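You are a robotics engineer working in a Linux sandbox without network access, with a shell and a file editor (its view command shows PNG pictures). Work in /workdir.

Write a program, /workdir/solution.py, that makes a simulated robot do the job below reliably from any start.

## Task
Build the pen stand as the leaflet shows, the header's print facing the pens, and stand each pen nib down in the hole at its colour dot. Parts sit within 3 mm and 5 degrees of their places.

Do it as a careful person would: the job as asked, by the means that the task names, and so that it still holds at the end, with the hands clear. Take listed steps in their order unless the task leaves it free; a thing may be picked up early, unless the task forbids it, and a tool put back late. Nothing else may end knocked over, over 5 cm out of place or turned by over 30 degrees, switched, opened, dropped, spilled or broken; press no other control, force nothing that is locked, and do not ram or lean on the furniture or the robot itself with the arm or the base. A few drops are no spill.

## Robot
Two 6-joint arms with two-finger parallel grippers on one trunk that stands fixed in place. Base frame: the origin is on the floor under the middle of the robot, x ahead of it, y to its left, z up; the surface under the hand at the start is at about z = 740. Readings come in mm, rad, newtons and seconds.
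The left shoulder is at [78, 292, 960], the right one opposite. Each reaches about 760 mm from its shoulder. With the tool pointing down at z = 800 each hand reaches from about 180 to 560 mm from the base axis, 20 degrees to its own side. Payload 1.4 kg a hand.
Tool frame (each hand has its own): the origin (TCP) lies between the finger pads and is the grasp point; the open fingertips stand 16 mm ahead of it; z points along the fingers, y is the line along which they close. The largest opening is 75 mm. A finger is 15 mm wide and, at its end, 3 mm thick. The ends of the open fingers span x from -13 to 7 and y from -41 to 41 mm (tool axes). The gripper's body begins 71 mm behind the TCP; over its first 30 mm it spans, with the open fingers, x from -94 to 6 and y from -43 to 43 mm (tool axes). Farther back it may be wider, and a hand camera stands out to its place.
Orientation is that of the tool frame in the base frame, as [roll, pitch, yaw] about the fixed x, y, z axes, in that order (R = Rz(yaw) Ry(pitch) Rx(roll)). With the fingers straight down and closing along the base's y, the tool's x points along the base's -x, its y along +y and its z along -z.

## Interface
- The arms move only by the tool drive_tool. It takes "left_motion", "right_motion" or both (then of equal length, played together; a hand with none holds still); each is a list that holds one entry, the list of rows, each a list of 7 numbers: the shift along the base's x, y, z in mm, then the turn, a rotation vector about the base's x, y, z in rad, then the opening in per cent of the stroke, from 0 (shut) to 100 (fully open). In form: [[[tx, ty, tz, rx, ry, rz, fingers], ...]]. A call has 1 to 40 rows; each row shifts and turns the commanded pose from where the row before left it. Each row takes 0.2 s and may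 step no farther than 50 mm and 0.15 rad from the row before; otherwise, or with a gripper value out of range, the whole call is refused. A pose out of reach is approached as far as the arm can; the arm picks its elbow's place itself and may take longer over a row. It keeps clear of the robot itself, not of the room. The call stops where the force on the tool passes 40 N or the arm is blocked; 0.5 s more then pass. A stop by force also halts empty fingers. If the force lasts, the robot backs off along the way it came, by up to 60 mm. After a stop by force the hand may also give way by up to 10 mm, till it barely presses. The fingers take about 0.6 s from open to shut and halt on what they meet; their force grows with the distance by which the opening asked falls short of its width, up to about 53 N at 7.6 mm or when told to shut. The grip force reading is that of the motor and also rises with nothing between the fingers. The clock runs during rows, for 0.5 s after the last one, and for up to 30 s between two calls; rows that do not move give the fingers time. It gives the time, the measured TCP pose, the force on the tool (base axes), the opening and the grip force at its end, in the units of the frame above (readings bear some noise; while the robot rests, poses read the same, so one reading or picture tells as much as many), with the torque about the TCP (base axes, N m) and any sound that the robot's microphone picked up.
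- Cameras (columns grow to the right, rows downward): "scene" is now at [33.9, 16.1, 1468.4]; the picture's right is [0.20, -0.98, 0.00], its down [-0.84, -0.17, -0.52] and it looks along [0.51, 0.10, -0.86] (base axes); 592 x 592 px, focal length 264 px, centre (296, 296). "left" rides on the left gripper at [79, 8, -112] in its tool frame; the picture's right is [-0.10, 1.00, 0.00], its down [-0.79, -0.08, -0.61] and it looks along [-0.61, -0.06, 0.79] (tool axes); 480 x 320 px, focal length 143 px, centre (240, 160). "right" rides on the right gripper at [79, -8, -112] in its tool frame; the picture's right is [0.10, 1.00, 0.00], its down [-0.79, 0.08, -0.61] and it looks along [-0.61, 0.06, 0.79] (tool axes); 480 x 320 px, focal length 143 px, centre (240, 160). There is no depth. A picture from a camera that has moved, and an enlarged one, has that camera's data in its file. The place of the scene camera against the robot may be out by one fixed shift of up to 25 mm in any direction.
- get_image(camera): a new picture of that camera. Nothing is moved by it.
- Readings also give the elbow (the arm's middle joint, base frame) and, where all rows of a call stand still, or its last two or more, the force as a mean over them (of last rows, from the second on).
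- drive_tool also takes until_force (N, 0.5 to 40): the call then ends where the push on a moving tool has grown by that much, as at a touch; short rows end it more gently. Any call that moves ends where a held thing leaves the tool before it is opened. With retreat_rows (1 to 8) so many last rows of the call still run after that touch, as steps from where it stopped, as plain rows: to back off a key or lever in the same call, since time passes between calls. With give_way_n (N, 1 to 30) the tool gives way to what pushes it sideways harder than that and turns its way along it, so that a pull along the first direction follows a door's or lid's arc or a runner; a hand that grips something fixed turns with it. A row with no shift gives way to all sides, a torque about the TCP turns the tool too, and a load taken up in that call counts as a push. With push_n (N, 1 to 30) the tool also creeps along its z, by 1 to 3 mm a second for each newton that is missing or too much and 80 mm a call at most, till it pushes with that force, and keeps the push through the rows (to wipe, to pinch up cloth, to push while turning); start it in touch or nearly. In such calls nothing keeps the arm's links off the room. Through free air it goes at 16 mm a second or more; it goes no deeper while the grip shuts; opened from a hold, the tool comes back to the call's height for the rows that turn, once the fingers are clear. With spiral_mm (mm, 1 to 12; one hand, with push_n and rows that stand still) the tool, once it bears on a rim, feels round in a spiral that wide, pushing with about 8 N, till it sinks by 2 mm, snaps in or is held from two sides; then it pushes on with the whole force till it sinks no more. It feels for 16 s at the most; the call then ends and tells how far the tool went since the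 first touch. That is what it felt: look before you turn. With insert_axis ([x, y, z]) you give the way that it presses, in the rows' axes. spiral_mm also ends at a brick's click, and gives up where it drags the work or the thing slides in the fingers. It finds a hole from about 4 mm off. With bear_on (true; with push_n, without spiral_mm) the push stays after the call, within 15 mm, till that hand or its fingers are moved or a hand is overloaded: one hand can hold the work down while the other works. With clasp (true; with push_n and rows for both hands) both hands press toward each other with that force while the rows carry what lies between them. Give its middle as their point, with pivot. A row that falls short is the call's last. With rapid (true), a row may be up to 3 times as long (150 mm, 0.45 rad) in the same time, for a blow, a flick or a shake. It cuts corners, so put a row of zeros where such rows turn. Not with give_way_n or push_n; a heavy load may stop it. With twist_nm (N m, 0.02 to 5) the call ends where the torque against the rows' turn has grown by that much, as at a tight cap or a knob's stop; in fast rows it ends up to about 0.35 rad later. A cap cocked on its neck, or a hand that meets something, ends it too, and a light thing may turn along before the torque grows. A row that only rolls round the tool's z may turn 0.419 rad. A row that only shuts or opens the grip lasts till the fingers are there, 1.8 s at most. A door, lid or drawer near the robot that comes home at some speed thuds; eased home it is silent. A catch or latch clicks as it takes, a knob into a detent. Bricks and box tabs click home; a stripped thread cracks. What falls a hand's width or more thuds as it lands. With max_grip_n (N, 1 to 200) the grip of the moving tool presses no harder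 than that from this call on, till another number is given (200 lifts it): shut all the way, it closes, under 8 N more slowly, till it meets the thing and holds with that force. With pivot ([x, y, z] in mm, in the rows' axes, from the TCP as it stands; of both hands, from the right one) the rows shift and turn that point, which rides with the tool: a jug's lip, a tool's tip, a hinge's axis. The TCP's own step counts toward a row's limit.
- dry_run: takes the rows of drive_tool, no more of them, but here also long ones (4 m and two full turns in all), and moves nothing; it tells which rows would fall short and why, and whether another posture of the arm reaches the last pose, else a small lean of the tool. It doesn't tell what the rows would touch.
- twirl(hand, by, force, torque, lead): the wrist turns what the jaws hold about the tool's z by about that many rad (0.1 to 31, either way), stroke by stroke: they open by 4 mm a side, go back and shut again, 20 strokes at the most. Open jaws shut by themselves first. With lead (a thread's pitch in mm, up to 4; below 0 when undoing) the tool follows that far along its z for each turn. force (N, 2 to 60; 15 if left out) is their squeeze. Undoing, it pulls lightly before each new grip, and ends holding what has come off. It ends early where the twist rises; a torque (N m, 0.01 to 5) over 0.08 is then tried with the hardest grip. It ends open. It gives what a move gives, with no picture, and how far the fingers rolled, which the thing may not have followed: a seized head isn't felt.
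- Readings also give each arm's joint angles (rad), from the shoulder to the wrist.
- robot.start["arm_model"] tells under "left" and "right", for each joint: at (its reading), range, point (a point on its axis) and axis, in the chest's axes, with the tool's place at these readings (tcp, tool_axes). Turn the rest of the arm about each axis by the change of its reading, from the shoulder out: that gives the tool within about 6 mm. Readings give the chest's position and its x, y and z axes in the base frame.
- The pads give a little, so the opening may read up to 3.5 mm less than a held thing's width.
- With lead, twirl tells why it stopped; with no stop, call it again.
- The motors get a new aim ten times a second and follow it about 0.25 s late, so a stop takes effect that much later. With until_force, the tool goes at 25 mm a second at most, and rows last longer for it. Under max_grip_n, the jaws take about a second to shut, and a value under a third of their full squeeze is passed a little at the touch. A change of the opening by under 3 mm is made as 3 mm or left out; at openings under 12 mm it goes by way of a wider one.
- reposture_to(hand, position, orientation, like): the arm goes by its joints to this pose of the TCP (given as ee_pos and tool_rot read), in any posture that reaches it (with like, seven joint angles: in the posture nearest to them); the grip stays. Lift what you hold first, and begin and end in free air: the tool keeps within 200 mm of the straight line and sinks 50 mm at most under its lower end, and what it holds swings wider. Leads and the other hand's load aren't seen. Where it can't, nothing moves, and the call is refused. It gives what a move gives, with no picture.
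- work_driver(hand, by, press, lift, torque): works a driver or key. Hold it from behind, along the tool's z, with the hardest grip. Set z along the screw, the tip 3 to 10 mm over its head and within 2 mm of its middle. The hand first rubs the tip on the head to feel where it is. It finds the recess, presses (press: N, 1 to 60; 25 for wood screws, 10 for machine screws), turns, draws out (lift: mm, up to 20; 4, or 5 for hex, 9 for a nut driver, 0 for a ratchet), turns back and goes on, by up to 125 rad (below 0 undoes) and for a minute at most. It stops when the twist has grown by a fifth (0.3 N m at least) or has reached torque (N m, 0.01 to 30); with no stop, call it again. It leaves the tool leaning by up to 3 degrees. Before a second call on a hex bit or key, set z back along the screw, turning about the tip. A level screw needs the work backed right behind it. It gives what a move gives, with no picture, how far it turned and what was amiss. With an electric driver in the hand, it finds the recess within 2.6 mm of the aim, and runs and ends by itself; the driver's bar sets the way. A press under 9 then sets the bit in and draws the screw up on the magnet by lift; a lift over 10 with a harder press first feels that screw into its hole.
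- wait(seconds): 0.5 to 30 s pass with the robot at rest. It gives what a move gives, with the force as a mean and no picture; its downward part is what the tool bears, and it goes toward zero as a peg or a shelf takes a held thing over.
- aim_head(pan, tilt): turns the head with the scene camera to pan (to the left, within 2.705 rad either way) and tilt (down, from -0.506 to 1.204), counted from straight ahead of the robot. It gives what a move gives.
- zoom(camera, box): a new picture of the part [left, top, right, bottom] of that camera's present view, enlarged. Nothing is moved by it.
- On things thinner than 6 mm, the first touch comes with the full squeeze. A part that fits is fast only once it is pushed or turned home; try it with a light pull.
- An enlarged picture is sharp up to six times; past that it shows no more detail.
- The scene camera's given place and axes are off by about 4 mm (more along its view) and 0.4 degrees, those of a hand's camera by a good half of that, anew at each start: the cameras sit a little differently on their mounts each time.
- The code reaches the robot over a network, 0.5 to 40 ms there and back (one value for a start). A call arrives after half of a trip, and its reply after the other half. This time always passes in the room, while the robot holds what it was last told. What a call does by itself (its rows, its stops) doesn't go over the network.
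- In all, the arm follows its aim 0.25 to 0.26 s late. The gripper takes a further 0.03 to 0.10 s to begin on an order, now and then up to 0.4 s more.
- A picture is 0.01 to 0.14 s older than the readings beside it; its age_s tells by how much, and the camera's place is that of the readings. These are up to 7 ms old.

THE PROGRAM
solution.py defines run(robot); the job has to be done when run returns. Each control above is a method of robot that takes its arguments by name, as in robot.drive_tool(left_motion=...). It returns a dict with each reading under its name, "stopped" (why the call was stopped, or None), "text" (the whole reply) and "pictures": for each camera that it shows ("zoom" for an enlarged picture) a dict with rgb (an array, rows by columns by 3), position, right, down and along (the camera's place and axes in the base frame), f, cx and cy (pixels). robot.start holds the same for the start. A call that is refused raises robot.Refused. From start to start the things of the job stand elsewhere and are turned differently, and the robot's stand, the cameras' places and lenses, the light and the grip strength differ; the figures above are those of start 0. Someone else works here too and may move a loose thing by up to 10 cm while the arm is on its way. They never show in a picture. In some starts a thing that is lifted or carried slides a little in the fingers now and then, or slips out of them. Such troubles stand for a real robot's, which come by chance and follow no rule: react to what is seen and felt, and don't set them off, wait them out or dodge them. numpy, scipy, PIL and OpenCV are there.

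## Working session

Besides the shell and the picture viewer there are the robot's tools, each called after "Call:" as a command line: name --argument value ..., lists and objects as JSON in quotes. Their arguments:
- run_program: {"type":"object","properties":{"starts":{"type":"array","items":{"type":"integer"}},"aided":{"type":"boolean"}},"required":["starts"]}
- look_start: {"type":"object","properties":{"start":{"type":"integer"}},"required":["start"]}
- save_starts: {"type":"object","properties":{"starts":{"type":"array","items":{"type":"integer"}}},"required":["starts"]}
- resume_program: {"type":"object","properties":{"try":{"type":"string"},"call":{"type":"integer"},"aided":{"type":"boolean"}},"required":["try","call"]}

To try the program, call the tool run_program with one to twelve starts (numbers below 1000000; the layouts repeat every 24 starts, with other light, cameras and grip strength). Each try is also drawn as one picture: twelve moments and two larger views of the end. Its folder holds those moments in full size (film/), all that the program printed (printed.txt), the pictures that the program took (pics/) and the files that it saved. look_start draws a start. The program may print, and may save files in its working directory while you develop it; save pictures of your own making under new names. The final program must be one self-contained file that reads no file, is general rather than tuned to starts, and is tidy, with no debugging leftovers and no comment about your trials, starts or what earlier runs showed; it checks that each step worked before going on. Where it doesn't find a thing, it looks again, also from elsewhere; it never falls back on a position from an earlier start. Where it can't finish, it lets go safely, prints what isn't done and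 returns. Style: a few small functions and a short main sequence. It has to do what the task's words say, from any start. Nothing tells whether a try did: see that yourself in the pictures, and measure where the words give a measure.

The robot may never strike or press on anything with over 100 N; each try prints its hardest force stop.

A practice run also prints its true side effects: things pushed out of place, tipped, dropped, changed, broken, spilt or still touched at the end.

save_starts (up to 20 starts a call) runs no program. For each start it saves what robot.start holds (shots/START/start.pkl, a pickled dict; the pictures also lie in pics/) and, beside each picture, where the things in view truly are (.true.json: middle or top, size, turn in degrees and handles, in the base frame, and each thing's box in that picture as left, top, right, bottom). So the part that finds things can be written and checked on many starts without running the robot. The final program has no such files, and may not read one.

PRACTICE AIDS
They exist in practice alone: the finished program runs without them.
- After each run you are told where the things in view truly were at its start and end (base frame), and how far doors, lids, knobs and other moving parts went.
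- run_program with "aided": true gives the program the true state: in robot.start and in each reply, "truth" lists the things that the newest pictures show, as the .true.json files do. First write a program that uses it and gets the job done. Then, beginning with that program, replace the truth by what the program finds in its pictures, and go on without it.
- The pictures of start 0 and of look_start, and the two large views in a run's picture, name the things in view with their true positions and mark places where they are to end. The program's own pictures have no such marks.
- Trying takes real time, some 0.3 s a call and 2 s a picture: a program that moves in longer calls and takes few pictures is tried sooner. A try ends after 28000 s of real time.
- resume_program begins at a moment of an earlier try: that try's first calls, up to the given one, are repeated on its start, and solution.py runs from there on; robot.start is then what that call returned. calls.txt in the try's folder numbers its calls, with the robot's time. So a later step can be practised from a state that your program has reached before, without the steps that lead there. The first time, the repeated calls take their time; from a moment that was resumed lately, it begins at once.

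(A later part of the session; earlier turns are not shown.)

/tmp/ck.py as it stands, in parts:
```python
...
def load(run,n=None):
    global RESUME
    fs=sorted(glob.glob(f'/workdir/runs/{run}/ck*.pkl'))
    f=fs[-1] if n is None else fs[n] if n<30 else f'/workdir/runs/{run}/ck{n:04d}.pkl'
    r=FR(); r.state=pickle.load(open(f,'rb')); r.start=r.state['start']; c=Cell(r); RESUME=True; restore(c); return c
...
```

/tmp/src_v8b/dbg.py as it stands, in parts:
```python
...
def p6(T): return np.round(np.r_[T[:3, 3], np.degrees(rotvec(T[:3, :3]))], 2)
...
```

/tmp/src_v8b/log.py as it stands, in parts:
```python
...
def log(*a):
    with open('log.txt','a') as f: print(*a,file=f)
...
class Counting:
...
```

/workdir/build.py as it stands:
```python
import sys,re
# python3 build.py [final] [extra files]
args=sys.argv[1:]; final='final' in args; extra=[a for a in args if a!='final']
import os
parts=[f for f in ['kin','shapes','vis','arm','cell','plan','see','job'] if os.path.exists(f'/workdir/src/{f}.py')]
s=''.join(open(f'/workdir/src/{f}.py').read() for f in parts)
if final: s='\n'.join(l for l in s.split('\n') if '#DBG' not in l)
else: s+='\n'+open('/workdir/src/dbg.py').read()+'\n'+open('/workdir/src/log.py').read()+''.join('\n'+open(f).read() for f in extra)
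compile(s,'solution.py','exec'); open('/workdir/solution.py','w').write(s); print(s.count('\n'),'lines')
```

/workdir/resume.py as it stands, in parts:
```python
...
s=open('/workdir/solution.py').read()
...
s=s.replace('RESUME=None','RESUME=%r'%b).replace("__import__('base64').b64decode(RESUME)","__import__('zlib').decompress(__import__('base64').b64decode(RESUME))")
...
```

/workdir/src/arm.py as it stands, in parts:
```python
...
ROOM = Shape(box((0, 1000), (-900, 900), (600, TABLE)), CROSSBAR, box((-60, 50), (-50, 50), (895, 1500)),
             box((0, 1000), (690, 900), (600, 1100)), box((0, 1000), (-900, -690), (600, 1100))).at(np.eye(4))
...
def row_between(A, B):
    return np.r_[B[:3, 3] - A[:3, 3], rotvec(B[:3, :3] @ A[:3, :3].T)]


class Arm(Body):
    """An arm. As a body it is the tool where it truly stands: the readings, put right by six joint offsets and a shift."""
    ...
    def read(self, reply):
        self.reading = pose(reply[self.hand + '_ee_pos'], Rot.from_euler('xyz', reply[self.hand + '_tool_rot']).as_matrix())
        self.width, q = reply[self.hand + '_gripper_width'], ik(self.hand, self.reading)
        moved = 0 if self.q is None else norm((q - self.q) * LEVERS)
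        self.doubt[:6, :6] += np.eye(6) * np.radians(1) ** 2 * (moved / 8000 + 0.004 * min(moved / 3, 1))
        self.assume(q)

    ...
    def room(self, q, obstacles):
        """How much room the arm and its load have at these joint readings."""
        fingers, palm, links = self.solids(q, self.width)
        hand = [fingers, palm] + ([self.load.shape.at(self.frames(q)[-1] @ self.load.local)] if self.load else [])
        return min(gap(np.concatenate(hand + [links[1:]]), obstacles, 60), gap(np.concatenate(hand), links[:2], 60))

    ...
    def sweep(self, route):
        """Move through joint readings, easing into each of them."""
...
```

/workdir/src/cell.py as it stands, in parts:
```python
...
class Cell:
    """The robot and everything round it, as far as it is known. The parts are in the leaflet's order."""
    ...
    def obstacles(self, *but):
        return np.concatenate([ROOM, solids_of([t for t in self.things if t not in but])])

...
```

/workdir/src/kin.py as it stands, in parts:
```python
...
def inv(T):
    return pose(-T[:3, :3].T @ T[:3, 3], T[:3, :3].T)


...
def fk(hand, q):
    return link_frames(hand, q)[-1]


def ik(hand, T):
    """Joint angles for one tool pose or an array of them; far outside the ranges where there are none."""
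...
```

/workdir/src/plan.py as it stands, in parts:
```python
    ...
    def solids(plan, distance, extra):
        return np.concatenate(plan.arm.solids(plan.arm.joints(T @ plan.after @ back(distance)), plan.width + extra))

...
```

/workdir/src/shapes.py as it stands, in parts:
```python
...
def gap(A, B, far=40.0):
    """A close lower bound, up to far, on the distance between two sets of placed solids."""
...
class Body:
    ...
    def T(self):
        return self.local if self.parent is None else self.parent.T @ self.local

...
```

```bash
cd /workdir; cat src/kin.py; cat src/log.py; cat src/dbg.py; cat resume.py; cat /tmp/ck.py
```

```text
"""Builds the pen stand and fills it with the pens.

The things are found by fitting their outlines to the pictures. The same fits correct the arms' readings, so a part is
brought to its place by sight, with the free hand's camera looking on. After any trouble the robot takes stock and goes
on from what it sees. Lengths are in mm, and poses are 4 x 4 matrices in the robot's base frame.
"""
import collections
import contextlib
import functools
import itertools

import cv2
import numpy as np
from scipy.linalg import block_diag
from scipy.optimize import linear_sum_assignment
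from scipy.spatial import ConvexHull
from scipy.spatial.transform import Rotation as Rot

# ---------------------------------------------------------------- frames

X, Y, Z = np.eye(3)
DOWN = np.diag([-1.0, 1.0, -1.0])
TABLE = 740.0


def rx(a):
    return np.array([[1, 0, 0], [0, np.cos(a), -np.sin(a)], [0, np.sin(a), np.cos(a)]])


def ry(a):
    return np.array([[np.cos(a), 0, np.sin(a)], [0, 1, 0], [-np.sin(a), 0, np.cos(a)]])


def rz(a):
    return np.array([[np.cos(a), -np.sin(a), 0], [np.sin(a), np.cos(a), 0], [0, 0, 1]])


def expm(v):
    return cv2.Rodrigues(np.array(v, float))[0]


def rotvec(R):
    return Rot.from_matrix(R).as_rotvec()


def pose(p=(0, 0, 0), R=np.eye(3)):
    T = np.eye(4)
    T[:3, :3], T[:3, 3] = R, p
    return T


def flat(x, y, yaw, z=TABLE):
    return pose((x, y, z), rz(yaw))


def up(height):
    return pose((0, 0, height))


def back(distance):
    return pose((0, 0, -distance))


def yaw_of(T):
    return np.arctan2(T[1, 0], T[0, 0])


def level(T):
    """The nearest pose that lies flat on the table."""
    return flat(*T[:2, 3], yaw_of(T))


def inv(T):
    return pose(-T[:3, :3].T @ T[:3, 3], T[:3, :3].T)


def apply(T, P):
    return np.asarray(P, float) @ T[:3, :3].T + T[:3, 3]


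def twist(T):
    return np.r_[T[:3, 3], rotvec(T[:3, :3])]


def blend(A, B, t):
    return pose(A[:3, 3] + t * (B[:3, 3] - A[:3, 3]), expm(t * rotvec(B[:3, :3] @ A[:3, :3].T)) @ A[:3, :3])


def offset(A, B, points):
    """How far the points lie apart in two poses: sideways, and higher in the first."""
    d = apply(A, points) - apply(B, points)
    return norm(d[:, :2]).max(), d[:, 2].max()


def norm(v):
    return np.linalg.norm(v, axis=-1)


def unit(v):
    return np.asarray(v, float) / np.maximum(norm(v), 1e-9)[..., None]


def wrap(a):
    return (a + np.pi) % (2 * np.pi) - np.pi


# ---------------------------------------------------------------- arm kinematics

SIGN = {'left': -1, 'right': 1}
LOW = np.array([-2.583, -1.536, 0.45, -1.536, 0.035, -2.059])
HIGH = np.array([3.019, 2.059, 3.054, 1.536, 3.107, 2.059])


def link_frames(hand, q):
    """The frames of the six links; the last one is the tool's."""
    s = SIGN[hand]
    T1 = pose((60, -300 * s, 960), rz(s * q[0]))
    T2 = T1 @ pose((20, 0, 0), ry(q[1]))
    T3 = T2 @ pose((0, 0, 264), ry(q[2]))
    T4 = T3 @ pose((-60, 0, 245), ry(q[3]))
    T5 = T4 @ pose((0, 0, 74), rx(s * (q[4] - np.pi / 2)))
    return np.stack([T1, T2, T3, T4, T5, T5 @ pose(R=rz(s * q[5])) @ pose((44, 0, 166.3))])


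def fk(hand, q):
    return link_frames(hand, q)[-1]


def ik(hand, T):
    """Joint angles for one tool pose or an array of them; far outside the ranges where there are none."""
    s, fore = SIGN[hand], np.hypot(60, 245)
    x, z = T[..., :3, 0], T[..., :3, 2]
    w = T[..., :3, 3] - 44 * x - 166.3 * z - (60, -300 * s, 960)
    yaw = np.arctan2(w[..., 1], w[..., 0])
    c, n = np.cos(yaw), np.sin(yaw)
    xr, xt, zr, zt = (v[..., 0] * a + v[..., 1] * b for v in (x, z) for a, b in ((c, n), (-n, c)))
    pitch, side = np.arctan2(zr, z[..., 2]) % (2 * np.pi), np.arcsin(np.clip(-zt, -1, 1))
    sp, cp = np.sin(pitch), np.cos(pitch)
    roll = np.arctan2(xt * np.cos(side) + (xr * sp + x[..., 2] * cp) * np.sin(side), xr * cp - x[..., 2] * sp)
    r, h = np.hypot(w[..., 0], w[..., 1]) - 20 - 74 * sp, w[..., 2] - 74 * cp
    bend = (r * r + h * h - 264 ** 2 - fore ** 2) / (2 * 264 * fore)
    e = np.arccos(np.clip(bend, -1, 1))
    q2 = np.arctan2(r, h) - np.arctan2(fore * np.sin(e), 264 + fore * np.cos(e))
    q3 = e + np.arctan2(60, 245) - np.maximum(bend - 1, 0)
    return np.stack([s * yaw, q2, q3, pitch - q2 - q3, np.pi / 2 + s * side, s * roll], -1)


def slack(q):
    """How far the joints are from the ends of their ranges."""
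    return np.minimum(q - LOW, HIGH - q).min(-1)
_LOG=[]
def log(*a):
    with open('log.txt','a') as f: print(*a,file=f)
_N=[0]
def snap(cell, fit):
    views=list({id(e.view):e.view for e in fit.sets}.values()); ims=[draw(v,fit,s=1) for v in views]
    ims=[cv2.resize(i,(i.shape[1]*400//i.shape[0],400),interpolation=cv2.INTER_AREA if i.shape[0]>400 else cv2.INTER_CUBIC) for i in ims]
    _N[0]+=1; cv2.imwrite('look%03d.jpg'%_N[0],np.hstack(ims),[cv2.IMWRITE_JPEG_QUALITY,88])
    bodies=list({id(e.body):e.body for e in fit.sets}.values())
    log('  look',_N[0],' '.join('%s:%s'%(b.name.replace(' ','')[:6],'/'.join('%d'%(100*fit.support(b,camera=v.camera,unseen=.8)) for v in views)) for b in bodies),'all','/'.join('%d'%(100*fit.support(*bodies,camera=v.camera,unseen=.8)) for v in views),'z %.1f'%norm(fit.z))
RESUME=None
POST=None
DROPS={}
SEED=0
def sabotage(cell, arm, part, slot):
    i=cell.parts.index(part); rng=np.random.default_rng(int(abs(cell.robot.start['left_ee_pos'][0]*1000+cell.robot.start['right_ee_pos'][1]*77777))+i+SEED)
    k=rng.uniform(0,0.8)
    if rng.uniform()>=DROPS.get(i,0) or getattr(part,'dropped',0) or slot is not part.place: return
    part.dropped=1
    beside = np.concatenate([*arm.other.solids(arm.other.q, arm.other.width)])
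    route=Router(arm, arm.joints(slot.far() @ inv(part.local)), np.concatenate([cell.obstacles(arm.load), beside]), 20).route() or [arm.q]
    pts=[arm.q]+route; L=np.cumsum([0]+[norm((b-a)*LEVERS) for a,b in zip(pts,pts[1:])]); s=k*L[-1]
    q=np.array([np.interp(s,L,[p[j] for p in pts]) for j in range(6)])
    arm.sweep([p for p,l in zip(pts[1:],L[1:]) if l<s]+[q]); log('SABOTAGE',part.name,p6(part.T))
    w=arm.width; arm.grip(w+10); arm.grip(0)
    raise Trouble('test drop')
class Counting:
    def __init__(s,r):
        s.r,s.n,s.Refused,s.start,s.t=r,0,r.Refused,r.start,0
        if RESUME:
            s.state=pickle.loads(__import__('base64').b64decode(RESUME)); s.n=s.state['n']; s.start=s.state['start']; _N[0]=s.state['N']
        s.key=None
    def __getattr__(s,k):
        f=getattr(s.r,k)
        def g(**kw):
            out=f(**kw); s.n+=1; s.t=out.get('time',s.t); return out
        return g
def _bodies(cell): return cell.things+cell.arms+[a.camera for a in cell.arms]+[cell.head]
_KEYS=('local','doubt','bias','aim','trim','q','width','opening','home','calibrated','reading','mount','tint','fallen','dropped')
def checkpoint(cell):
    B=_bodies(cell); idx=lambda b: None if b is None else [i for i,x in enumerate(B) if x is b][0]
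    st=cell.robot.start; st={k:v for k,v in st.items() if k!='truth'}; st['pictures']={c:dict(p,rgb=np.zeros_like(p['rgb'])) for c,p in st['pictures'].items()}
    S=dict(front=cell.front,backdrop=(cell.backdrop.f,cell.backdrop.c,cv2.imencode('.png',cell.backdrop.rgb.clip(0,255).astype(np.uint8))[1]),n=cell.robot.n,N=_N[0],start=st,order=[idx(p) for p in cell.pens],plans=[a.plan and tuple(a.plan._replace(arm=None)) for a in cell.arms],
           bodies=[dict({k:getattr(b,k) for k in _KEYS if hasattr(b,k)},parent=idx(b.parent)) for b in B])
    pickle.dump(S,open('ck%04d.pkl'%cell.robot.n,'wb')); log('CHECKPOINT',cell.robot.n,'t',cell.robot.t)
def restore(cell):
    if not RESUME: return
    S=cell.robot.state; B=_bodies(cell)
    holes=[p.place for p in cell.pens]
    cell.parts[6:]=cell.pens=[B[i] for i in S['order']]
    for p,h in zip(cell.pens,holes): p.place=h
    for b,d in zip(B,S['bodies']):
        if d.get('fallen'): b.come_loose(AWAY)
        if b in cell.parts and d['parent']==0: b.sit(b.place)
        for k,v in d.items():
            if k in _KEYS+('parent',): setattr(b,k,(None if v is None else B[v]) if k=='parent' else v)
        if b.parent in cell.arms and b in cell.parts: b.parent.load=b
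    for a,p in zip(cell.arms,S.get('plans',[None]*2)): a.plan=p and Transfer(*p)._replace(arm=a)
    for a in cell.arms: a.assume(a.q)
    cell.front=S.get('front',220); cell.arranged=True; cell.backdrop=View(cell.lenses['scene'],cell.eye); cell.backdrop.rgb[:]=-255
    if 'backdrop' in S: cell.backdrop.f,cell.backdrop.c,b=S['backdrop']; cell.backdrop.rgb=cv2.imdecode(b,1).astype(np.float32); cell.backdrop.rgb[cell.backdrop.rgb.sum(2)==0]=-255
    if POST: exec(POST, globals(), dict(cell=cell))
def parked_now(cell, n):
    cell.robot.n=n
    for a in cell.arms:
        a.read(cell.robot.r.start); a.aim=fk(a.hand,PARKED); a.opening=a.width; a.trim=np.zeros(6)
def draw(view, fit=None, bodies=(), scene=(), s=2):
    im = cv2.resize(view.rgb[..., ::-1].astype(np.uint8), None, fx=s, fy=s, interpolation=cv2.INTER_CUBIC)
    def pt(u): return tuple(int(v) for v in np.round(((u + .5) * s - .5) * 16).clip(-1e5, 1e5))
    for e in (fit.sets if fit else []):
        if e.view is view:
            for u, t, h in zip(e.uv, e.tangent, e.hits):
                cv2.line(im, pt(u - t), pt(u + t), (0, 255, 0) if h else (0, 0, 255), 1, cv2.LINE_AA, 4)
    for b in bodies:
        e = Edges(view, b, scene)
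        for u, t in zip(e.uv, e.tangent): cv2.line(im, pt(u - t), pt(u + t), (0, 255, 255), 1, cv2.LINE_AA, 4)
    return im
def draw_solids(im, view, bodies, s=2):
    for b in bodies:
        for so in b.shape.solids:
            W = apply(b.T, so.corners)
            if apply(inv(view.camera.T), W)[:, 2].min() < 5: continue
            cv2.polylines(im, [cv2.convexHull((((view.project(W) + .5) * s - .5)).astype(np.int32))], True, (255, 0, 255), 1)
    return im
def p6(T): return np.round(np.r_[T[:3, 3], np.degrees(rotvec(T[:3, :3]))], 2)
np.set_printoptions(suppress=True, linewidth=200, precision=2)
import json, pickle, time
def true_things(st):
    T={}
    for c in ('scene','left','right'):
        for t in json.load(open(f'/workdir/shots/{st%24}/pics/000_{c}.true.json'))['things']: T[(t['name'],tuple(t['centre']))]=t
    return [T[k] for k in sorted(T)]
def true_pose(st,n): return [flat(*t['centre'][:2],np.radians(t['yaw'])) for t in true_things(st) if n in t['name']][0]
def load_pic(f):
    p=json.load(open(f[:-4]+'.json')); p['rgb']=cv2.imread(f)[...,::-1]; return p
import sys,base64,zlib,re
# python3 resume.py runs/017_start1/ck0123.pkl [POST code] : embed a checkpoint in the dev solution.py
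s=open('/workdir/solution.py').read()
b=base64.b64encode(zlib.compress(open(sys.argv[1],'rb').read())).decode()
s=s.replace('RESUME=None','RESUME=%r'%b).replace("__import__('base64').b64decode(RESUME)","__import__('zlib').decompress(__import__('base64').b64decode(RESUME))")
if len(sys.argv)>2: s=s.replace('POST=None','POST=%r'%sys.argv[2])
open('/workdir/solution.py','w').write(s)
import sys,glob
sys.path.insert(0,'/workdir')
for f in ('kin','shapes','vis','arm','cell','plan','see','job','dbg','log'): exec(open(f'/workdir/src/{f}.py').read())
from pic import pic
log=lambda *a:0
snap=lambda *a:0
class FR: pass
def load(run,n=None):
    global RESUME
    fs=sorted(glob.glob(f'/workdir/runs/{run}/ck*.pkl'))
    f=fs[-1] if n is None else fs[n] if n<30 else f'/workdir/runs/{run}/ck{n:04d}.pkl'
    r=FR(); r.state=pickle.load(open(f,'rb')); r.start=r.state['start']; c=Cell(r); RESUME=True; restore(c); return c
def view_of(c,run,n,cam=None): return View(load_pic(pic(run,n)),cam or c.eye)
```

```bash
cd /workdir; cat > /tmp/x5.py <<'EOF'
_play0=Arm.play
def _play(self,path):
    try: return _play0(self,path)
    finally:
        log('      PLAY',self.hand,self.robot.n,len(path),'aim-vs-read',p6(inv(self.aim)@self.reading),'dq',np.degrees(self.q-ik(self.hand,self.aim)),'q',np.degrees(self.q))
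        if self.robot.n>=160: raise SystemExit
Arm.play=_play
_ga=Counting.__getattr__
def _g(s,k):
    f=_ga(s,k)
    def g(**kw):
        out=f(**kw)
        if k=='drive_tool': log('      TEXT',s.n,out['text'].replace('\n',' | ')[:1100])
        return out
    return g
Counting.__getattr__=_g
EOF
python3 build.py /tmp/x5.py; python3 resume.py runs/036_start89/ck0134.pkl; python3 - <<'EOF'
import cv2
im=cv2.imread('/workdir/runs/036_start89/look030.jpg'); im2=cv2.imread('/workdir/runs/036_start89/look027.jpg'); print(im.shape, im2.shape)
EOF
```

```text
2045 lines
(400, 1600, 3) (400, 1000, 3)
```

Call:
resume_program --try "036_start89" --call 134

```text
start 89: the program ran to its end; ended at 276 s after 26 calls; force stops 0; side effects: stand step is still touched; picture: runs/037_start89/film.png
truly, at the start (base frame, mm): pen stand base middle [441.0, -83.0, 751.0], turned 164.0 degrees; side panel middle [272.0, 164.0, 809.0], turned -14.0 degrees; side panel middle [325.0, 149.0, 809.0], turned 166.0 degrees; header board middle [391.0, 142.0, 871.0], turned -104.0 degrees; step block middle [222.0, -152.0, 763.0], turned -86.0 degrees; three-hole plate middle [319.0, -393.0, 757.0], turned -96.0 degrees; two-hole plate middle [240.0, -384.0, 757.0], turned -96.0 degrees; stick pen middle [517.0, -281.0, 820.0], turned -115.0 degrees; stick pen middle [500.0, -319.0, 820.0], turned -115.0 degrees; stick pen middle [482.0, -357.0, 820.0], turned -115.0 degrees; stick pen middle [465.0, -396.0, 820.0], turned -115.0 degrees; stick pen middle [447.0, -434.0, 820.0], turned -115.0 degrees; slotted block middle [332.0, 156.0, 753.0], turned -104.0 degrees; plate rest middle [279.0, -388.0, 747.0], turned -96.0 degrees; pen block middle [483.0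, -356.0, 760.0], turned -115.0 degrees
truly, at the end (base frame, mm): pen stand base middle [441.0, -91.0, 751.0], turned -84.0 degrees; side panel middle [441.0, -172.0, 805.0], turned -83.0 degrees; side panel middle [423.0, -13.0, 805.0], turned -83.0 degrees; header board middle [391.0, 142.0, 871.0], turned -104.0 degrees; step block middle [462.0, -88.0, 897.0], turned -85.0 degrees; three-hole plate middle [319.0, -393.0, 757.0], turned -96.0 degrees; two-hole plate middle [240.0, -384.0, 757.0], turned -96.0 degrees; stick pen middle [517.0, -281.0, 820.0], turned -115.0 degrees; stick pen middle [500.0, -319.0, 820.0], turned -115.0 degrees; stick pen middle [482.0, -357.0, 820.0], turned -115.0 degrees; stick pen middle [465.0, -396.0, 820.0], turned -115.0 degrees; stick pen middle [447.0, -434.0, 820.0], turned -115.0 degrees; leaflet middle [674.0, -119.0, 873.0], turned -89.0 degrees; slotted block middle [332.0, 156.0, 753.0], turned -104.0 degrees; pen block middle [483.0, -356.0, 760.0], turned -115.0 degrees; plate rest middle [279.0, -388.0, 747.0], turned -96.0 degrees
```

```bash
cd /workdir; cat runs/037_start89/log.txt | cut -c1-900
```

```text
      TEXT 135 time: 223.1 | left_ee_pos: [434.1, -10.2, 906.6] | left_tool_rot: [-3.11, 0.306, -2.971] | left_wrist_force: [0.0, -0.1, -0.3] | left_mean force: [-0.53, 0.37, -0.55] | left_ft_torque: [0.0, -0.02, -0.01] | left_gripper_width: 54.6 | left_finger_force: 0.1 | left_joint angles: [0.698, 0.792, 0.0, 0.997, 1.127, 1.78, 0.84] | left_elbow: [219.1, 166.1, 1145.0] | right_ee_pos: [363.9, -172.9, 904.5] | right_tool_rot: [3.011, -0.147, 2.569] | right_wrist_force: [-0.7, 0.2, 0.4] | right_mean force: [-0.56, -0.19, 0.07] | right_ft_torque: [0.0, 0.05, 0.02] | right_gripper_width: 55.1 | right_finger_force: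 0.0 | right_joint angles: [0.204, 0.37, 0.0, 1.726, 1.058, 1.374, 0.784] | right_elbow: [173.2, -277.1, 1205.9] | left joints allow a turn about the tool's z of: [2.967, -1.222] | chest position: [-0.0, 0.2, 959.9] | chest axes: [[1.0, 0.0, 0.0], [0.0, 1.0, 0.0], [0.0, 0.0, 1.0
      PLAY left 135 1 aim-vs-read [ 0.74  1.31  2.63 -0.44  0.25  0.05] dq [-0.07  0.37 -0.07  0.18  0.09 -0.01] q [ 40.    45.4   57.19  64.49 102.09  48.12]
      TEXT 136 time: 224.2 | left_ee_pos: [434.1, -10.2, 906.6] | left_tool_rot: [-3.11, 0.306, -2.971] | left_wrist_force: [-0.2, 0.7, 0.0] | left_mean force: [-0.24, 0.64, -0.3] | left_ft_torque: [0.0, -0.01, 0.01] | left_gripper_width: 54.6 | left_finger_force: 0.0 | left_joint angles: [0.698, 0.792, 0.0, 0.997, 1.127, 1.78, 0.84] | left_elbow: [219.1, 166.1, 1145.0] | right_ee_pos: [363.7, -172.5, 904.6] | right_tool_rot: [3.011, -0.147, 2.571] | right_wrist_force: [0.4, 0.1, 0.9] | right_mean force: [1.0, -0.04, 0.31] | right_ft_torque: [0.01, 0.01, 0.01] | right_gripper_width: 55.1 | right_finger_force: 0.1 | right_joint angles: [0.206, 0.37, 0.0, 1.726, 1.058, 1.374, 0.785] | right_elbow: [172.9, -275.9, 1206.0] | right joints allow a turn about the tool's z of: [1.222, -2.967] | chest position: [-0.0, 0.2, 959.9] | chest axes: [[1.0, 0.0, 0.0], [0.0, 1.0, 0.0], [0.0, 0.0, 1.0]] |
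      PLAY right 136 1 aim-vs-read [ 0.4   0.23 -0.01  0.02  0.01 -0.11] dq [ 0.08 -0.   -0.02  0.03  0.   -0.04] q [11.77 21.17 98.93 60.63 78.78 44.94]
   route left 2 30 25 60
      TEXT 137 time: 230.7 | left_ee_pos: [169.4, 482.9, 1008.1] | left_tool_rot: [3.14, -0.003, -2.272] | left_wrist_force: [-0.2, 0.8, -0.1] | left_mean force: [0.64, 0.7, 0.32] | left_ft_torque: [0.04, -0.02, -0.01] | left_gripper_width: 54.6 | left_finger_force: 0.0 | left_joint angles: [-1.002, -0.051, 0.0, 1.765, 1.431, 1.573, -0.133] | left_elbow: [63.1, 305.0, 1223.9] | right_ee_pos: [363.7, -172.8, 904.5] | right_tool_rot: [3.011, -0.148, 2.569] | right_wrist_force: [-0.1, -0.3, 0.0] | right_mean force: [0.28, 0.1, 0.24] | right_ft_torque: [-0.01, 0.0, 0.01] | right_gripper_width: 55.1 | right_finger_force: 0.1 | right_joint angles: [0.204, 0.37, 0.0, 1.728, 1.058, 1.374, 0.785] | right_elbow: [173.1, -276.9, 1206.0] | left joints allow a turn about the tool's z of: [1.92, -2.269] | chest position: [-0.0, 0.2, 959.9] | chest axes: [[1.0, 0.0, 0.0], [0.0, 1.0, 0.0], [0.0, 0.0, 1.
      PLAY left 137 26 aim-vs-read [-3.36  1.64  0.89 -0.2  -0.3   0.02] dq [-0.16  0.46 -0.27 -0.51  0.16 -0.18] q [-57.46  -2.98 101.14  82.    90.11  -7.63]
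   route right 1 30 60 56
      TEXT 138 time: 234.7 | left_ee_pos: [169.3, 482.8, 1008.1] | left_tool_rot: [3.14, -0.003, -2.272] | left_wrist_force: [1.1, 0.1, -0.2] | left_mean force: [0.56, 0.55, 0.0] | left_ft_torque: [0.07, -0.01, 0.0] | left_gripper_width: 54.6 | left_finger_force: 0.0 | left_joint angles: [-1.002, -0.052, 0.0, 1.766, 1.431, 1.573, -0.133] | left_elbow: [63.1, 305.0, 1223.9] | right_ee_pos: [170.9, -479.4, 1007.2] | right_tool_rot: [3.135, 0.0, 2.272] | right_wrist_force: [-0.4, -0.5, 0.3] | right_mean force: [0.59, -0.18, -0.03] | right_ft_torque: [0.02, 0.0, 0.0] | right_gripper_width: 55.1 | right_finger_force: 0.1 | right_joint angles: [-0.995, -0.063, 0.0, 1.778, 1.428, 1.566, -0.126] | right_elbow: [61.9, -302.9, 1223.0] | right joints allow a turn about the tool's z of: [2.269, -2.094] | chest position: [-0.0, 0.2, 959.9] | chest axes: [[1.0, 0.0, 0.0], [0.0, 1.0, 0.0], [0.0, 0.0, 1
      PLAY right 138 15 aim-vs-read [-1.66  1.76  1.81 -0.27 -0.47 -0.03] dq [ 0.23 -0.12  0.44 -0.76 -0.33  0.21] q [-57.07  -3.56 101.86  81.75  89.63  -7.24]
  look 26 base:99 rights:98 leftsi:94 all 98 z 1.1
   review right side panel 0.98
   review left side panel 0.95
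  look 27 rack:97 header:99 all 98 z 0.4
   review header 0.99
  look 28 plater:61 frontp:98 backpl:97 all 87 z 0.6
   review front plate 0.98
   review back plate 0.98
  look 29 penblo:95 pen:80 pen:87 pen:80 pen:82 pen:79 all 85 z 0.6
   review pen 0.8
   review pen 0.87
   review pen 0.8
   review pen 0.83
   review pen 0.8
  look 30 stepbl:94 all 94 z 0.3
CHECKPOINT 143 t 234.7
PICK step block right 0.25 [  40.     -0.     32.   -179.32    0.     15.69] (np.int64(52), np.int64(92))
      TEXT 144 time: 237.2 | left_ee_pos: [169.3, 482.8, 1008.1] | left_tool_rot: [3.14, -0.003, -2.272] | left_wrist_force: [0.6, 0.4, 1.3] | left_mean force: [0.66, 0.42, 0.07] | left_ft_torque: [0.0, 0.01, 0.04] | left_gripper_width: 54.6 | left_finger_force: 0.0 | left_joint angles: [-1.002, -0.052, 0.0, 1.766, 1.431, 1.573, -0.133] | left_elbow: [63.1, 305.0, 1223.9] | right_ee_pos: [170.2, -478.7, 1007.5] | right_tool_rot: [3.137, -0.004, 2.272] | right_wrist_force: [-0.3, -0.3, -0.5] | right_mean force: [0.13, 0.13, 0.11] | right_ft_torque: [0.0, -0.04, 0.01] | right_gripper_width: 52.1 | right_finger_force: 0.2 | right_joint angles: [-0.995, -0.063, 0.0, 1.778, 1.429, 1.566, -0.126] | right_elbow: [61.9, -302.9, 1223.0] | right joints allow a turn about the tool's z of: [2.269, -2.094] | chest position: [-0.0, 0.2, 959.9] | chest axes: [[1.0, 0.0, 0.0], [0.0, 1.0, 0.0], [0.0, 0.0
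      PLAY right 144 1 aim-vs-read [-0.67  1.68  1.52 -0.16 -0.24 -0.02] dq [ 0.28 -0.13  0.43 -0.52 -0.19  0.25] q [-57.02  -3.57 101.84  81.99  89.77  -7.19]
   route right 1 22 57 3
      TEXT 145 time: 244.0 | left_ee_pos: [169.2, 482.7, 1008.1] | left_tool_rot: [3.14, -0.005, -2.272] | left_wrist_force: [1.1, -0.4, -0.6] | left_mean force: [0.48, 0.22, -0.29] | left_ft_torque: [0.02, 0.02, 0.03] | left_gripper_width: 54.6 | left_finger_force: 0.0 | left_joint angles: [-1.004, -0.052, 0.0, 1.766, 1.431, 1.573, -0.133] | left_elbow: [63.1, 305.0, 1223.9] | right_ee_pos: [224.8, -198.1, 818.1] | right_tool_rot: [-3.128, 0.185, -1.472] | right_wrist_force: [0.2, -0.4, 0.2] | right_mean force: [-0.4, -0.45, 0.25] | right_ft_torque: [-0.02, 0.02, -0.02] | right_gripper_width: 52.1 | right_finger_force: 0.0 | right_joint angles: [0.616, -0.096, 0.0, 2.592, 0.543, 1.417, -1.044] | right_elbow: [55.2, -303.0, 1222.9] | right joints allow a turn about the tool's z of: [3.316, -0.175] | chest position: [-0.0, 0.2, 959.9] | chest axes: [[1.0, 0.0, 0.0], [0.0, 1.0, 0.0], [0.0,
      PLAY right 145 29 aim-vs-read [ 0.61  0.07 -0.09 -0.2  -0.01  0.48] dq [-0.29  0.17 -0.15  0.2  -0.14  0.17] q [ 35.32  -5.52 148.51  31.03  81.19 -59.81]
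  look 31 stepbl:93/96 all 93/96 z 1.7
      TEXT 148 time: 247.2 | left_ee_pos: [169.1, 482.6, 1008.0] | left_tool_rot: [3.14, -0.005, -2.272] | left_wrist_force: [-0.2, 0.5, -0.2] | left_mean force: [0.37, -0.02, 0.46] | left_ft_torque: [0.03, 0.01, 0.0] | left_gripper_width: 54.6 | left_finger_force: 0.0 | left_joint angles: [-1.004, -0.052, 0.0, 1.766, 1.431, 1.573, -0.134] | left_elbow: [63.1, 305.0, 1223.9] | right_ee_pos: [225.3, -189.6, 788.4] | right_tool_rot: [-3.128, 0.178, -1.466] | right_wrist_force: [0.2, -0.1, -0.6] | right_mean force: [-0.55, -0.01, -0.06] | right_ft_torque: [0.01, 0.01, 0.02] | right_gripper_width: 52.1 | right_finger_force: 0.0 | right_joint angles: [0.654, 0.038, 0.0, 2.627, 0.37, 1.428, -1.012] | right_elbow: [84.0, -281.9, 1224.0] | right joints allow a turn about the tool's z of: [3.316, 0.0] | chest position: [-0.0, 0.2, 959.9] | chest axes: [[1.0, 0.0, 0.0], [0.0, 1.0, 0.0], [0.0, 0.0,
      PLAY right 148 10 aim-vs-read [ 0.39 -0.81 -0.93 -0.05  0.55  0.12] dq [ 0.11  0.2  -0.48  0.6   0.45  0.18] q [ 37.49   2.25 150.5   21.21  81.73 -58.01]
    settle right [ 0.37 -0.82 -0.96 -0.03  0.55  0.12] 1.4 [0. 0. 0. 0. 0. 0.]
  look 32 stepbl:90/95 all 90/95 z 0.8
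      TEXT 151 time: 250.0 | left_ee_pos: [169.1, 482.6, 1008.0] | left_tool_rot: [3.14, -0.005, -2.272] | left_wrist_force: [0.0, 1.1, 0.2] | left_mean force: [0.54, 0.26, 0.29] | left_ft_torque: [0.03, 0.03, 0.01] | left_gripper_width: 54.6 | left_finger_force: 0.2 | left_joint angles: [-1.004, -0.052, 0.0, 1.766, 1.431, 1.573, -0.134] | left_elbow: [63.1, 305.0, 1223.9] | right_ee_pos: [226.8, -187.5, 776.5] | right_tool_rot: [-3.13, 0.17, -1.471] | right_wrist_force: [-0.7, 0.0, 0.3] | right_mean force: [-0.33, -0.1, -0.18] | right_ft_torque: [0.01, 0.0, 0.03] | right_gripper_width: 52.1 | right_finger_force: 0.1 | right_joint angles: [0.663, 0.105, 0.0, 2.63, 0.307, 1.435, -1.0] | right_elbow: [97.1, -271.1, 1223.1] | right joints allow a turn about the tool's z of: [3.316, 0.0] | chest position: [-0.0, 0.2, 959.9] | chest axes: [[1.0, 0.0, 0.0], [0.0, 1.0, 0.0], [0.0, 0.0, 1.0]] | 
      PLAY right 151 8 aim-vs-read [ 0.2  -2.16 -2.73 -0.12  0.93  0.36] dq [ 0.08  0.15 -1.15  1.59  0.73  0.35] q [ 37.96   5.98 150.66  17.57  82.13 -57.3 ]
    settle right [ 0.15 -2.14 -2.8  -0.09  0.93  0.35] 3.5 [0. 0. 0. 0. 0. 0.]
      TEXT 152 time: 252.6 | left_ee_pos: [169.1, 482.5, 1008.0] | left_tool_rot: [3.14, -0.005, -2.272] | left_wrist_force: [1.0, 1.0, 0.3] | left_mean force: [0.45, 0.66, 0.17] | left_ft_torque: [0.04, 0.02, 0.0] | left_gripper_width: 54.6 | left_finger_force: 0.0 | left_joint angles: [-1.004, -0.052, 0.0, 1.766, 1.431, 1.573, -0.134] | left_elbow: [63.1, 305.0, 1223.9] | right_ee_pos: [226.7, -188.1, 774.5] | right_tool_rot: [-3.131, 0.164, -1.468] | right_wrist_force: [0.9, 0.2, 0.7] | right_mean force: [0.66, 0.14, -0.2] | right_ft_torque: [-0.01, -0.02, 0.01] | right_gripper_width: 52.1 | right_finger_force: 0.1 | right_joint angles: [0.665, 0.115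, 0.0, 2.63, 0.298, 1.438, -1.0] | right_elbow: [100.0, -269.1, 1222.0] | right joints allow a turn about the tool's z of: [3.316, 0.0] | chest position: [-0.0, 0.2, 959.9] | chest axes: [[1.0, 0.0, 0.0], [0.0, 1.0, 0.0], [0.0, 0.0, 1.0]] 
      PLAY right 152 8 aim-vs-read [ 1.31 -3.83 -3.11 -0.32  2.06  0.49] dq [ 0.26  0.9  -2.08  2.52  1.6   0.55] q [ 38.07   6.6  150.7   17.15  82.38 -57.4 ]
    settle right [ 1.09 -2.01 -0.96 -0.17  1.28  0.18] 2.6 [-0.07 -0.13  0.97 -1.35 -0.62 -0.3 ]
      TEXT 153 time: 254.9 | left_ee_pos: [169.0, 482.5, 1008.0] | left_tool_rot: [3.14, -0.005, -2.272] | left_wrist_force: [0.5, 0.8, -0.1] | left_mean force: [0.27, 0.45, -0.05] | left_ft_torque: [0.06, 0.0, -0.01] | left_gripper_width: 54.6 | left_finger_force: 0.1 | left_joint angles: [-1.004, -0.052, 0.0, 1.766, 1.431, 1.573, -0.134] | left_elbow: [63.1, 305.0, 1223.9] | right_ee_pos: [227.1, -188.1, 774.5] | right_tool_rot: [-3.129, 0.159, -1.471] | right_wrist_force: [0.7, 0.1, -0.4] | right_mean force: [0.47, 0.48, -0.7] | right_ft_torque: [0.02, -0.04, -0.01] | right_gripper_width: 52.1 | right_finger_force: 0.0 | right_joint angles: [0.668, 0.117, 0.0, 2.628, 0.298, 1.443, -0.995] | right_elbow: [100.0, -268.0, 1221.9] | right joints allow a turn about the tool's z of: [3.316, 0.0] | chest position: [-0.0, 0.2, 959.9] | chest axes: [[1.0, 0.0, 0.0], [0.0, 1.0, 0.0], [0.0, 0.0,
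      PLAY right 153 7 aim-vs-read [ 1.48 -5.81 -3.42 -0.13  2.85  0.72] dq [ 0.53  1.39 -2.71  2.9   2.39  1.01] q [ 38.25   6.72 150.58  17.16  82.72 -57.06]
    settle right [ 1.12 -2.41 -0.97 -0.02  1.56  0.34] 3.0 [-0.16 -0.49  1.49 -1.72 -1.08 -0.42]
   at grasp [ 1.12 -2.41 -0.97 -0.02  1.56  0.34]
      TEXT 154 time: 256.3 | left_ee_pos: [169.0, 482.5, 1008.0] | left_tool_rot: [3.14, -0.005, -2.272] | left_wrist_force: [-0.2, 0.0, -0.8] | left_mean force: [0.26, 0.19, 0.07] | left_ft_torque: [0.02, 0.01, 0.0] | left_gripper_width: 54.6 | left_finger_force: 0.1 | left_joint angles: [-1.004, -0.052, 0.0, 1.766, 1.431, 1.573, -0.134] | left_elbow: [63.1, 305.0, 1223.9] | right_ee_pos: [226.9, -187.8, 774.7] | right_tool_rot: [-3.129, 0.161, -1.473] | right_wrist_force: [-0.3, 0.0, 0.2] | right_mean force: [0.08, -0.16, -0.34] | right_ft_torque: [-0.01, 0.0, 0.0] | right_gripper_width: 41.9 | right_finger_force: 52.7 | right_joint angles: [0.668, 0.115, 0.0, 2.63, 0.298, 1.442, -0.993] | right_elbow: [100.0, -268.9, 1222.0] | right joints allow a turn about the tool's z of: [3.316, 0.0] | chest position: [-0.0, 0.2, 959.9] | chest axes: [[1.0, 0.0, 0.0], [0.0, 1.0, 0.0], [0.0, 0.0, 1
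      PLAY right 154 1 aim-vs-read [ 1.13 -5.64 -3.56 -0.11  2.73  0.84] dq [ 0.54  1.29 -2.68  2.88  2.31  1.15] q [ 38.26   6.62 150.61  17.14  82.64 -56.92]
   width step block 41.9
      TEXT 155 time: 259.9 | left_ee_pos: [169.0, 482.4, 1008.0] | left_tool_rot: [3.14, -0.005, -2.272] | left_wrist_force: [0.8, -0.1, 0.9] | left_mean force: [-0.03, 0.24, -0.01] | left_ft_torque: [0.04, -0.04, 0.01] | left_gripper_width: 54.6 | left_finger_force: 0.1 | left_joint angles: [-1.004, -0.052, 0.0, 1.766, 1.433, 1.573, -0.134] | left_elbow: [63.1, 305.0, 1223.9] | right_ee_pos: [227.0, -189.4, 800.2] | right_tool_rot: [-3.14, 0.14, -1.482] | right_wrist_force: [-0.3, 0.8, -1.6] | right_mean force: [0.23, 0.31, -1.3] | right_ft_torque: [-0.09, -0.04, -0.02] | right_gripper_width: 41.9 | right_finger_force: 52.8 | right_joint angles: [0.67, 0.026, 0.0, 2.576, 0.461, 1.456, -0.984] | right_elbow: [81.0, -283.1, 1224.0] | right joints allow a turn about the tool's z of: [3.316, -0.175] | chest position: [-0.0, 0.2, 959.9] | chest axes: [[1.0, 0.0, 0.0], [0.0, 1.0, 0.0], [0.0, 
      PLAY right 155 13 aim-vs-read [ 2.37 -4.05 -2.38 -0.43  2.84  0.95] dq [ 0.44  1.98 -2.45  2.35  2.19  1.13] q [ 38.43   1.55 147.46  26.49  83.36 -56.39]
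    settle right [ 1.79  0.04  0.98 -0.52  1.22  0.5 ] 2.4 [-0.27 -0.76  1.72 -1.72 -1.47 -0.59]
  look 33 stepbl:92/94 all 92/94 z 2.0
   in hand [-1.25  0.2   0.92 -0.37 -1.25 -1.2 ] 41.9
   route right 3 22 11 13
      TEXT 158 time: 265.9 | left_ee_pos: [168.9, 482.4, 1008.0] | left_tool_rot: [3.14, -0.005, -2.272] | left_wrist_force: [0.7, -0.1, -0.9] | left_mean force: [0.22, 0.4, -0.27] | left_ft_torque: [0.03, 0.03, 0.02] | left_gripper_width: 54.6 | left_finger_force: 0.0 | left_joint angles: [-1.004, -0.052, 0.0, 1.768, 1.433, 1.573, -0.134] | left_elbow: [63.1, 305.0, 1223.9] | right_ee_pos: [468.2, -124.6, 910.9] | right_tool_rot: [-3.131, 0.115, -1.456] | right_wrist_force: [0.0, 0.2, -1.4] | right_mean force: [-0.17, 0.1, -1.51] | right_ft_torque: [-0.08, 0.0, 0.02] | right_gripper_width: 41.9 | right_finger_force: 52.7 | right_joint angles: [0.459, 0.723, 0.0, 1.101, 1.269, 1.466, -1.223] | right_elbow: [234.0, -214.1, 1158.0] | right joints allow a turn about the tool's z of: [3.316, -0.698] | chest position: [-0.0, 0.2, 959.9] | chest axes: [[1.0, 0.0, 0.0], [0.0, 1.0, 0.0], [0.0, 0
      PLAY right 158 16 aim-vs-read [ 1.73 -4.5  -0.78 -0.38  2.51  0.87] dq [ 0.42  2.57 -4.26  2.83  2.26  1.14] q [ 26.32  41.37  63.1   72.73  84.01 -70.08]
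   watch 7 [np.float64(0.318), np.float64(0.372), np.float64(0.374)] False
   route left 2 22 60 49
      TEXT 159 time: 275.4 | left_ee_pos: [291.8, -19.8, 907.4] | left_tool_rot: [3.14, 0.551, 1.627] | left_wrist_force: [0.2, 0.3, 0.0] | left_ft_torque: [-0.01, -0.01, -0.02] | left_gripper_width: 54.6 | left_finger_force: 0.0 | left_joint angles: [0.869, 0.236, 0.0, 1.892, 0.559, 1.251, -0.571] | left_elbow: [113.1, 238.0, 1217.0] | right_ee_pos: [468.0, -124.7, 910.7] | right_tool_rot: [-3.131, 0.115, -1.456] | right_wrist_force: [-0.5, -0.2, -1.8] | right_ft_torque: [-0.07, -0.01, -0.01] | right_gripper_width: 41.9 | right_finger_force: 52.8 | right_joint angles: [0.459, 0.723, 0.0, 1.101, 1.271, 1.466, -1.223] | right_elbow: [234.0, -214.1, 1158.0] | left joints allow a turn about the tool's z of: [1.396, -2.793] | chest position: [-0.0, 0.2, 959.9] | chest axes: [[1.0, 0.0, 0.0], [0.0, 1.0, 0.0], [0.0, 0.0, 1.0]] | head pan, tilt: [-0.284, 0.932]
      TEXT 160 time: 276.2 | left_ee_pos: [291.8, -19.8, 907.3] | left_tool_rot: [3.14, 0.551, 1.627] | left_wrist_force: [0.0, -0.4, -0.4] | left_mean force: [0.11, -0.02, 0.31] | left_ft_torque: [0.01, 0.0, -0.03] | left_gripper_width: 54.6 | left_finger_force: 0.2 | left_joint angles: [0.869, 0.236, 0.0, 1.892, 0.559, 1.251, -0.571] | left_elbow: [113.1, 238.0, 1217.0] | right_ee_pos: [468.0, -124.7, 910.7] | right_tool_rot: [-3.133, 0.115, -1.456] | right_wrist_force: [0.6, 0.1, -2.1] | right_mean force: [-0.57, -0.18, -1.37] | right_ft_torque: [-0.07, 0.0, 0.01] | right_gripper_width: 41.9 | right_finger_force: 53.0 | right_joint angles: [0.459, 0.723, 0.0, 1.101, 1.271, 1.466, -1.223] | right_elbow: [234.0, -214.1, 1158.0] | left joints allow a turn about the tool's z of: [1.396, -2.793] | chest position: [-0.0, 0.2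, 959.9] | chest axes: [[1.0, 0.0, 0.0], [0.0, 1.0, 0.0], [0.0, 0.0
      PLAY left 160 39 aim-vs-read [ 0.39  1.   -1.36 -0.2  -0.31 -0.08] dq [-0.25 -0.37  0.34 -0.29 -0.11 -0.03] q [ 49.76  13.51 108.33  31.98  71.7  -32.7 ]
```

```bash
cd /workdir; cat > /tmp/x6.py <<'EOF'
def run(robot):
    cell=Cell(robot); arm=cell.arms[1] if cell.arms[1].hand=='right' else cell.arms[0]
    print([ (j['range']) for j in robot.start['arm_model']['right']['joints']] if isinstance(robot.start['arm_model']['right'],dict) and 'joints' in robot.start['arm_model']['right'] else robot.start['arm_model']['right'])
    for q1,q2,q4 in ((0,-0.6,0.3),(0,-0.6,-0.4),(0,-0.6,0.8),(-0.6,-0.3,0.0),(-0.6,-0.9,-0.8)):
        qa=np.array([q1,q2,2.4,q4,1.57,0.])
        rows=[row_between(arm.aim,fk(arm.hand,qa))]+[row_between(fk(arm.hand,qa+np.eye(6)[2]*k*0.05),fk(arm.hand,qa+np.eye(6)[2]*(k+1)*0.05)) for k in range(12)]
        r=robot.dry_run(right_motion=[[[*map(float,x),100.] for x in rows]])
        print(q1,q2,q4,np.round(fk(arm.hand,qa)[:3,3]),r['text'][:700])
    qa=np.array([-0.6,-0.7,2.5,-0.2,1.57,0.]); arm.sweep([qa])
    for k in range(8):
        qa=qa+np.eye(6)[2]*0.04
        try: arm.sweep([qa])
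        except Exception as e: print('EXC',e)
        print(qa, arm.q, np.round(arm.T[:3,3]))
EOF
python3 build.py /tmp/x6.py; cat > /tmp/t40.py <<'EOF'
exec(open('/tmp/ck.py').read())
c=load('036_start89',134); arm=[a for a in c.arms if a.hand=='right'][0]
q=np.radians([35.32,-5.52,148.51,31.03,81.19,-59.81])
for q in (q,np.radians([37.96,5.98,150.66,17.57,82.13,-57.3])):
    f,p,l=arm.solids(q,52)
    print('hand-links',gap(np.concatenate([f,p]),l[:2],60),'room',gap(np.concatenate([f,p,l[1:]]),ROOM,60),'palm-room',gap(p,ROOM,60),'links-room',[gap(l[i:i+1],ROOM,60) for i in range(len(l))], arm.room(q,c.obstacles(None)))
EOF
python3 /tmp/t40.py; cat src/plan.py | sed -n 1,140p
```

```text
2043 lines
hand-links 60 room 3.5702666283535223 palm-room 11.59568761230787 links-room [np.float64(-3.0292718458157424), 60, 60, 60, 60, 60] 2.0223534079663636
hand-links 60 room 5.931846349900951 palm-room 13.920210768071996 links-room [np.float64(-3.0292718458157424), 60, 60, 60, 60, 60] 3.489719695663922


# ---------------------------------------------------------------- choosing grips, viewpoints and places

BACK, FAR, WIDE = 45, 90, 24
PARKED, LOOKOUT = np.array([(-1.0, -0.06, 1.77, 1.44, 1.57, -0.13), (0.41, -0.09, 1.58, 1.41, 1.62, 0.2)])
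SLIDES = [pose((0, 0, -8), ry(a)) for a in (-0.12, 0.12)]
Transfer = collections.namedtuple('Transfer', 'ease arm number width before after openings')


def parking(cell, arm):
    """Joint readings at which an arm is out of the way. Its wrist turns if its load needs the room."""
    options = [PARKED + (0, 0, 0, -pitch, 0, roll) for pitch in (0, 0.5, 1) for roll in (0, 0.8, -0.8, 1.6, -1.6)]
    return max(options, key=lambda q: min(arm.room(q, cell.obstacles(arm.load)), 40))


def raised(arm, height):
    """The tool's pose that has its load's lowest point higher by so much. The load swings if the reach calls for it."""
    points = corners(arm.load)
    foot = pose(points[points[:, 2].argmin()], arm.T[:3, :3])
    swings = [foot @ pose(R=ry(angle)) @ inv(foot) for angle in sorted(np.linspace(-0.3, 0.3, 21), key=abs)]
    poses = [up(height + foot[2, 3] - apply(swing, points)[:, 2].min()) @ swing @ arm.T for swing in swings]
    return max(poses, key=lambda T: min(slack(arm.joints(T)), 0.04))


def stations(T, grasps, far):
    """The tool's poses round its grips on a thing at T: at them, drawn back from them, and as the thing is lifted to far."""
    return np.stack([T @ grasps, T @ grasps @ back(BACK), up((far - T)[..., 2, 3].mean() / 2) @ T @ grasps, far @ grasps])


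def fits(arm, qs, opening, obstacles, own=None, snug=False):
    """Whether the arm has room at each of these joint readings, also from the thing that it grips if that is given.

    Snug fingers may brush what is beside them.
    """
    floor, least = (TABLE - 3.5, -1.5) if snug else (TABLE - 1.8, 1.9)
    for q in qs:
        fingers, palm, links = arm.solids(q, opening)
        if (fingers[:, :16, 2].min() < floor or gap(fingers, obstacles[1:], 3) < least or gap(palm, obstacles, 8) < 7
                or gap(links[1:], obstacles, 11) < 10
                or own is not None and gap(np.concatenate([palm, links[2:]]), own, 7) < 6):
            return False
    return True


def transfers(cell, part, slot):
    """The ways to take a part and put it in a slot, best first.

    The slot should stay in reach if the part slides in the fingers. Before and after are the tool's poses in the part's
    frame at the two ends; they differ by a turn that doesn't show.
    """
    obstacles, options, arms, choice = cell.obstacles(part), [], cell.arms, part.grips
    ends = [(part.T, up(part.berth.lift) @ part.T), (up(slot.fall) @ slot.T, slot.far())]
    if part.parent in arms:
        arms, choice, ends[0] = [part.parent], [Grip(inv(part.local), 0, part.parent.plan.width)], ends[1]
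    grasps, merits, widths = map(np.array, zip(*choice))
    turned = part.turns @ grasps[:, None]
    qs = {(arm, k): arm.joints(stations(T, turned, far)) for arm in arms for k, (T, far) in enumerate(ends)}
    for arm in arms:
        ease = np.minimum(slack(qs[arm, 0]).min(0)[:, :, None], slack(qs[arm, 1]).min(0)[:, None])
        travel = np.abs(qs[arm, 0][0][:, :, None] - qs[arm, 1][0][:, None]).sum(-1)
        slid = slack(arm.joints(np.stack([T @ turned @ slide for T in ends[1] for slide in SLIDES]))).min(0)
        worth = np.minimum(ease, 0.25) * np.where(slid > 0.03, 1, 0.4)[:, None]
        score = worth + merits[:, None, None] - 0.015 * travel
        options += [(score[n], worth[n], arm, *n) for n in zip(*np.nonzero(ease > 0.04))]

    @functools.cache
    def play(arm, g, turn, k):
        """By how much the fingers can open at that end."""
        at, own, snug = qs[arm, k][:, g, turn], part.shape.at(ends[k][0]), k == 0 and part.fallen and not part.parent
        extras = (10, WIDE, 50) if fits(arm, at[[0, 2, 3]], widths[g], obstacles, None, snug) else ()
        free = itertools.takewhile(lambda extra: fits(arm, at[:2], min(widths[g] + extra, STROKE), obstacles, own, snug), extras)
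        return max(free, default=0)

    for least, (_, ease, arm, g, i, j) in itertools.product((WIDE, 10), sorted(options, key=lambda option: -option[0])):
        if play(arm, g, j, 1) and play(arm, g, i, 0) >= least:
            openings = widths[g] + play(arm, g, i, 0), widths[g] + play(arm, g, j, 1)
            yield Transfer(ease, arm, g, widths[g], part.turns[i] @ grasps[g], part.turns[j] @ grasps[g], openings)


def plan_transfer(cell, part, slot):
    return next(transfers(cell, part, slot), None)


def overhang(cell, thing, T):
    """How far a thing in a pose stands out over the table's front edge, at the worst."""
    return cell.front - apply(T, thing.shape.corners)[..., 0].min()


def table_slots(cell, part, obstacles):
    """Places for a part on the table, in the scene camera's sight. The near ones that have much room come first."""
    here, others, ranked = apply(part.T, part.shape.middle), [t for t in cell.things if t is not part], []
    for x, y, rest in itertools.product(range(245, 570, 25), range(-320, 420, 35), part.rests):
        for yaw in np.arange(0, 2 * np.pi / (1 + (len(part.turns) == 2)), np.pi / 4):
            T = flat(x, y, yaw) @ rest
            room = gap(part.shape.at(T), obstacles, 45)
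            if room > 12 and overhang(cell, part, T) < 0 and not hidden(cell.eye.T[:3, 3], apply(T, part.guides), others).any():
                ranked.append((norm((x, y) - here[:2]) / 20 - room, len(ranked), Slot(T)))
    return [slot for *_, slot in sorted(ranked)]


def plan_detour(cell, part):
    """A slot to put a part in meanwhile, from which a new grip takes it to its place."""
    known = [part.berth] * (part.parent in cell.arms) + [part.origin] * (part.fallen and part is not cell.block)
    spare = table_slots(cell, part, cell.obstacles(part)[1:])[:500] if part.fallen or part is cell.block else []
    for slot in known + spare:
        with supposing(cell):
            part.sit(slot)
            onward = plan_transfer(cell, part, part.place)
        if onward and (onward.ease > 0.1 or slot in known) and plan_transfer(cell, part, slot):
            return slot
    return None


def can_meet(cell, part, T, give, take):
    """Whether the two hands have room for their grips on a part at T, and for coming and going."""
    def solids(plan, distance, extra):
        return np.concatenate(plan.arm.solids(plan.arm.joints(T @ plan.after @ back(distance)), plan.width + extra))

    holding, going, taking, coming = solids(give, 0, 0), solids(give, BACK, 10), solids(take, 0, WIDE), solids(take, BACK, WIDE)
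    obstacles = cell.obstacles(part)
    rooms = (plan.arm.room(plan.arm.joints(T @ plan.after @ back(d)), obstacles) for plan in (give, take) for d in (0, FAR))
    return (gap(holding, taking, 7) > 6 and gap(going, taking, 7) > 6 and gap(holding, coming) > 30
            and gap(part.shape.at(T), obstacles) > 39 and all(room > 39 for room in rooms))


def plan_handover(cell, part):
    """A pose in the air at which one hand can pass a part to the other, and the plans of the two hands."""
    def holds(slot):
        return [plan for plan in transfers(cell, part, slot) if (plan.before == plan.after).all()]

    gives = [part.parent.plan._replace(after=inv(part.local))] if part.parent in cell.arms else holds(Slot(up(40) @ part.T))
    with supposing(cell):
        part.sit(part.place)
        takes = holds(part.place)
    pairs = [(i + j, give, take) for i, give in enumerate(gives) for j, take in enumerate(takes) if give.arm is not take.arm]
    poses = np.stack([pose(np.random.uniform((350, -150, 900), (520, 250, 1100)), R) for R in Rot.random(4000).as_matrix()])
    for _, *plans in sorted(pairs, key=lambda pair: pair[0])[:1000]:
        qs = np.stack([plan.arm.joints(poses @ plan.after @ back(d)) for plan in plans for d in (0, FAR)])
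        ease = slack(qs).min(0)
```

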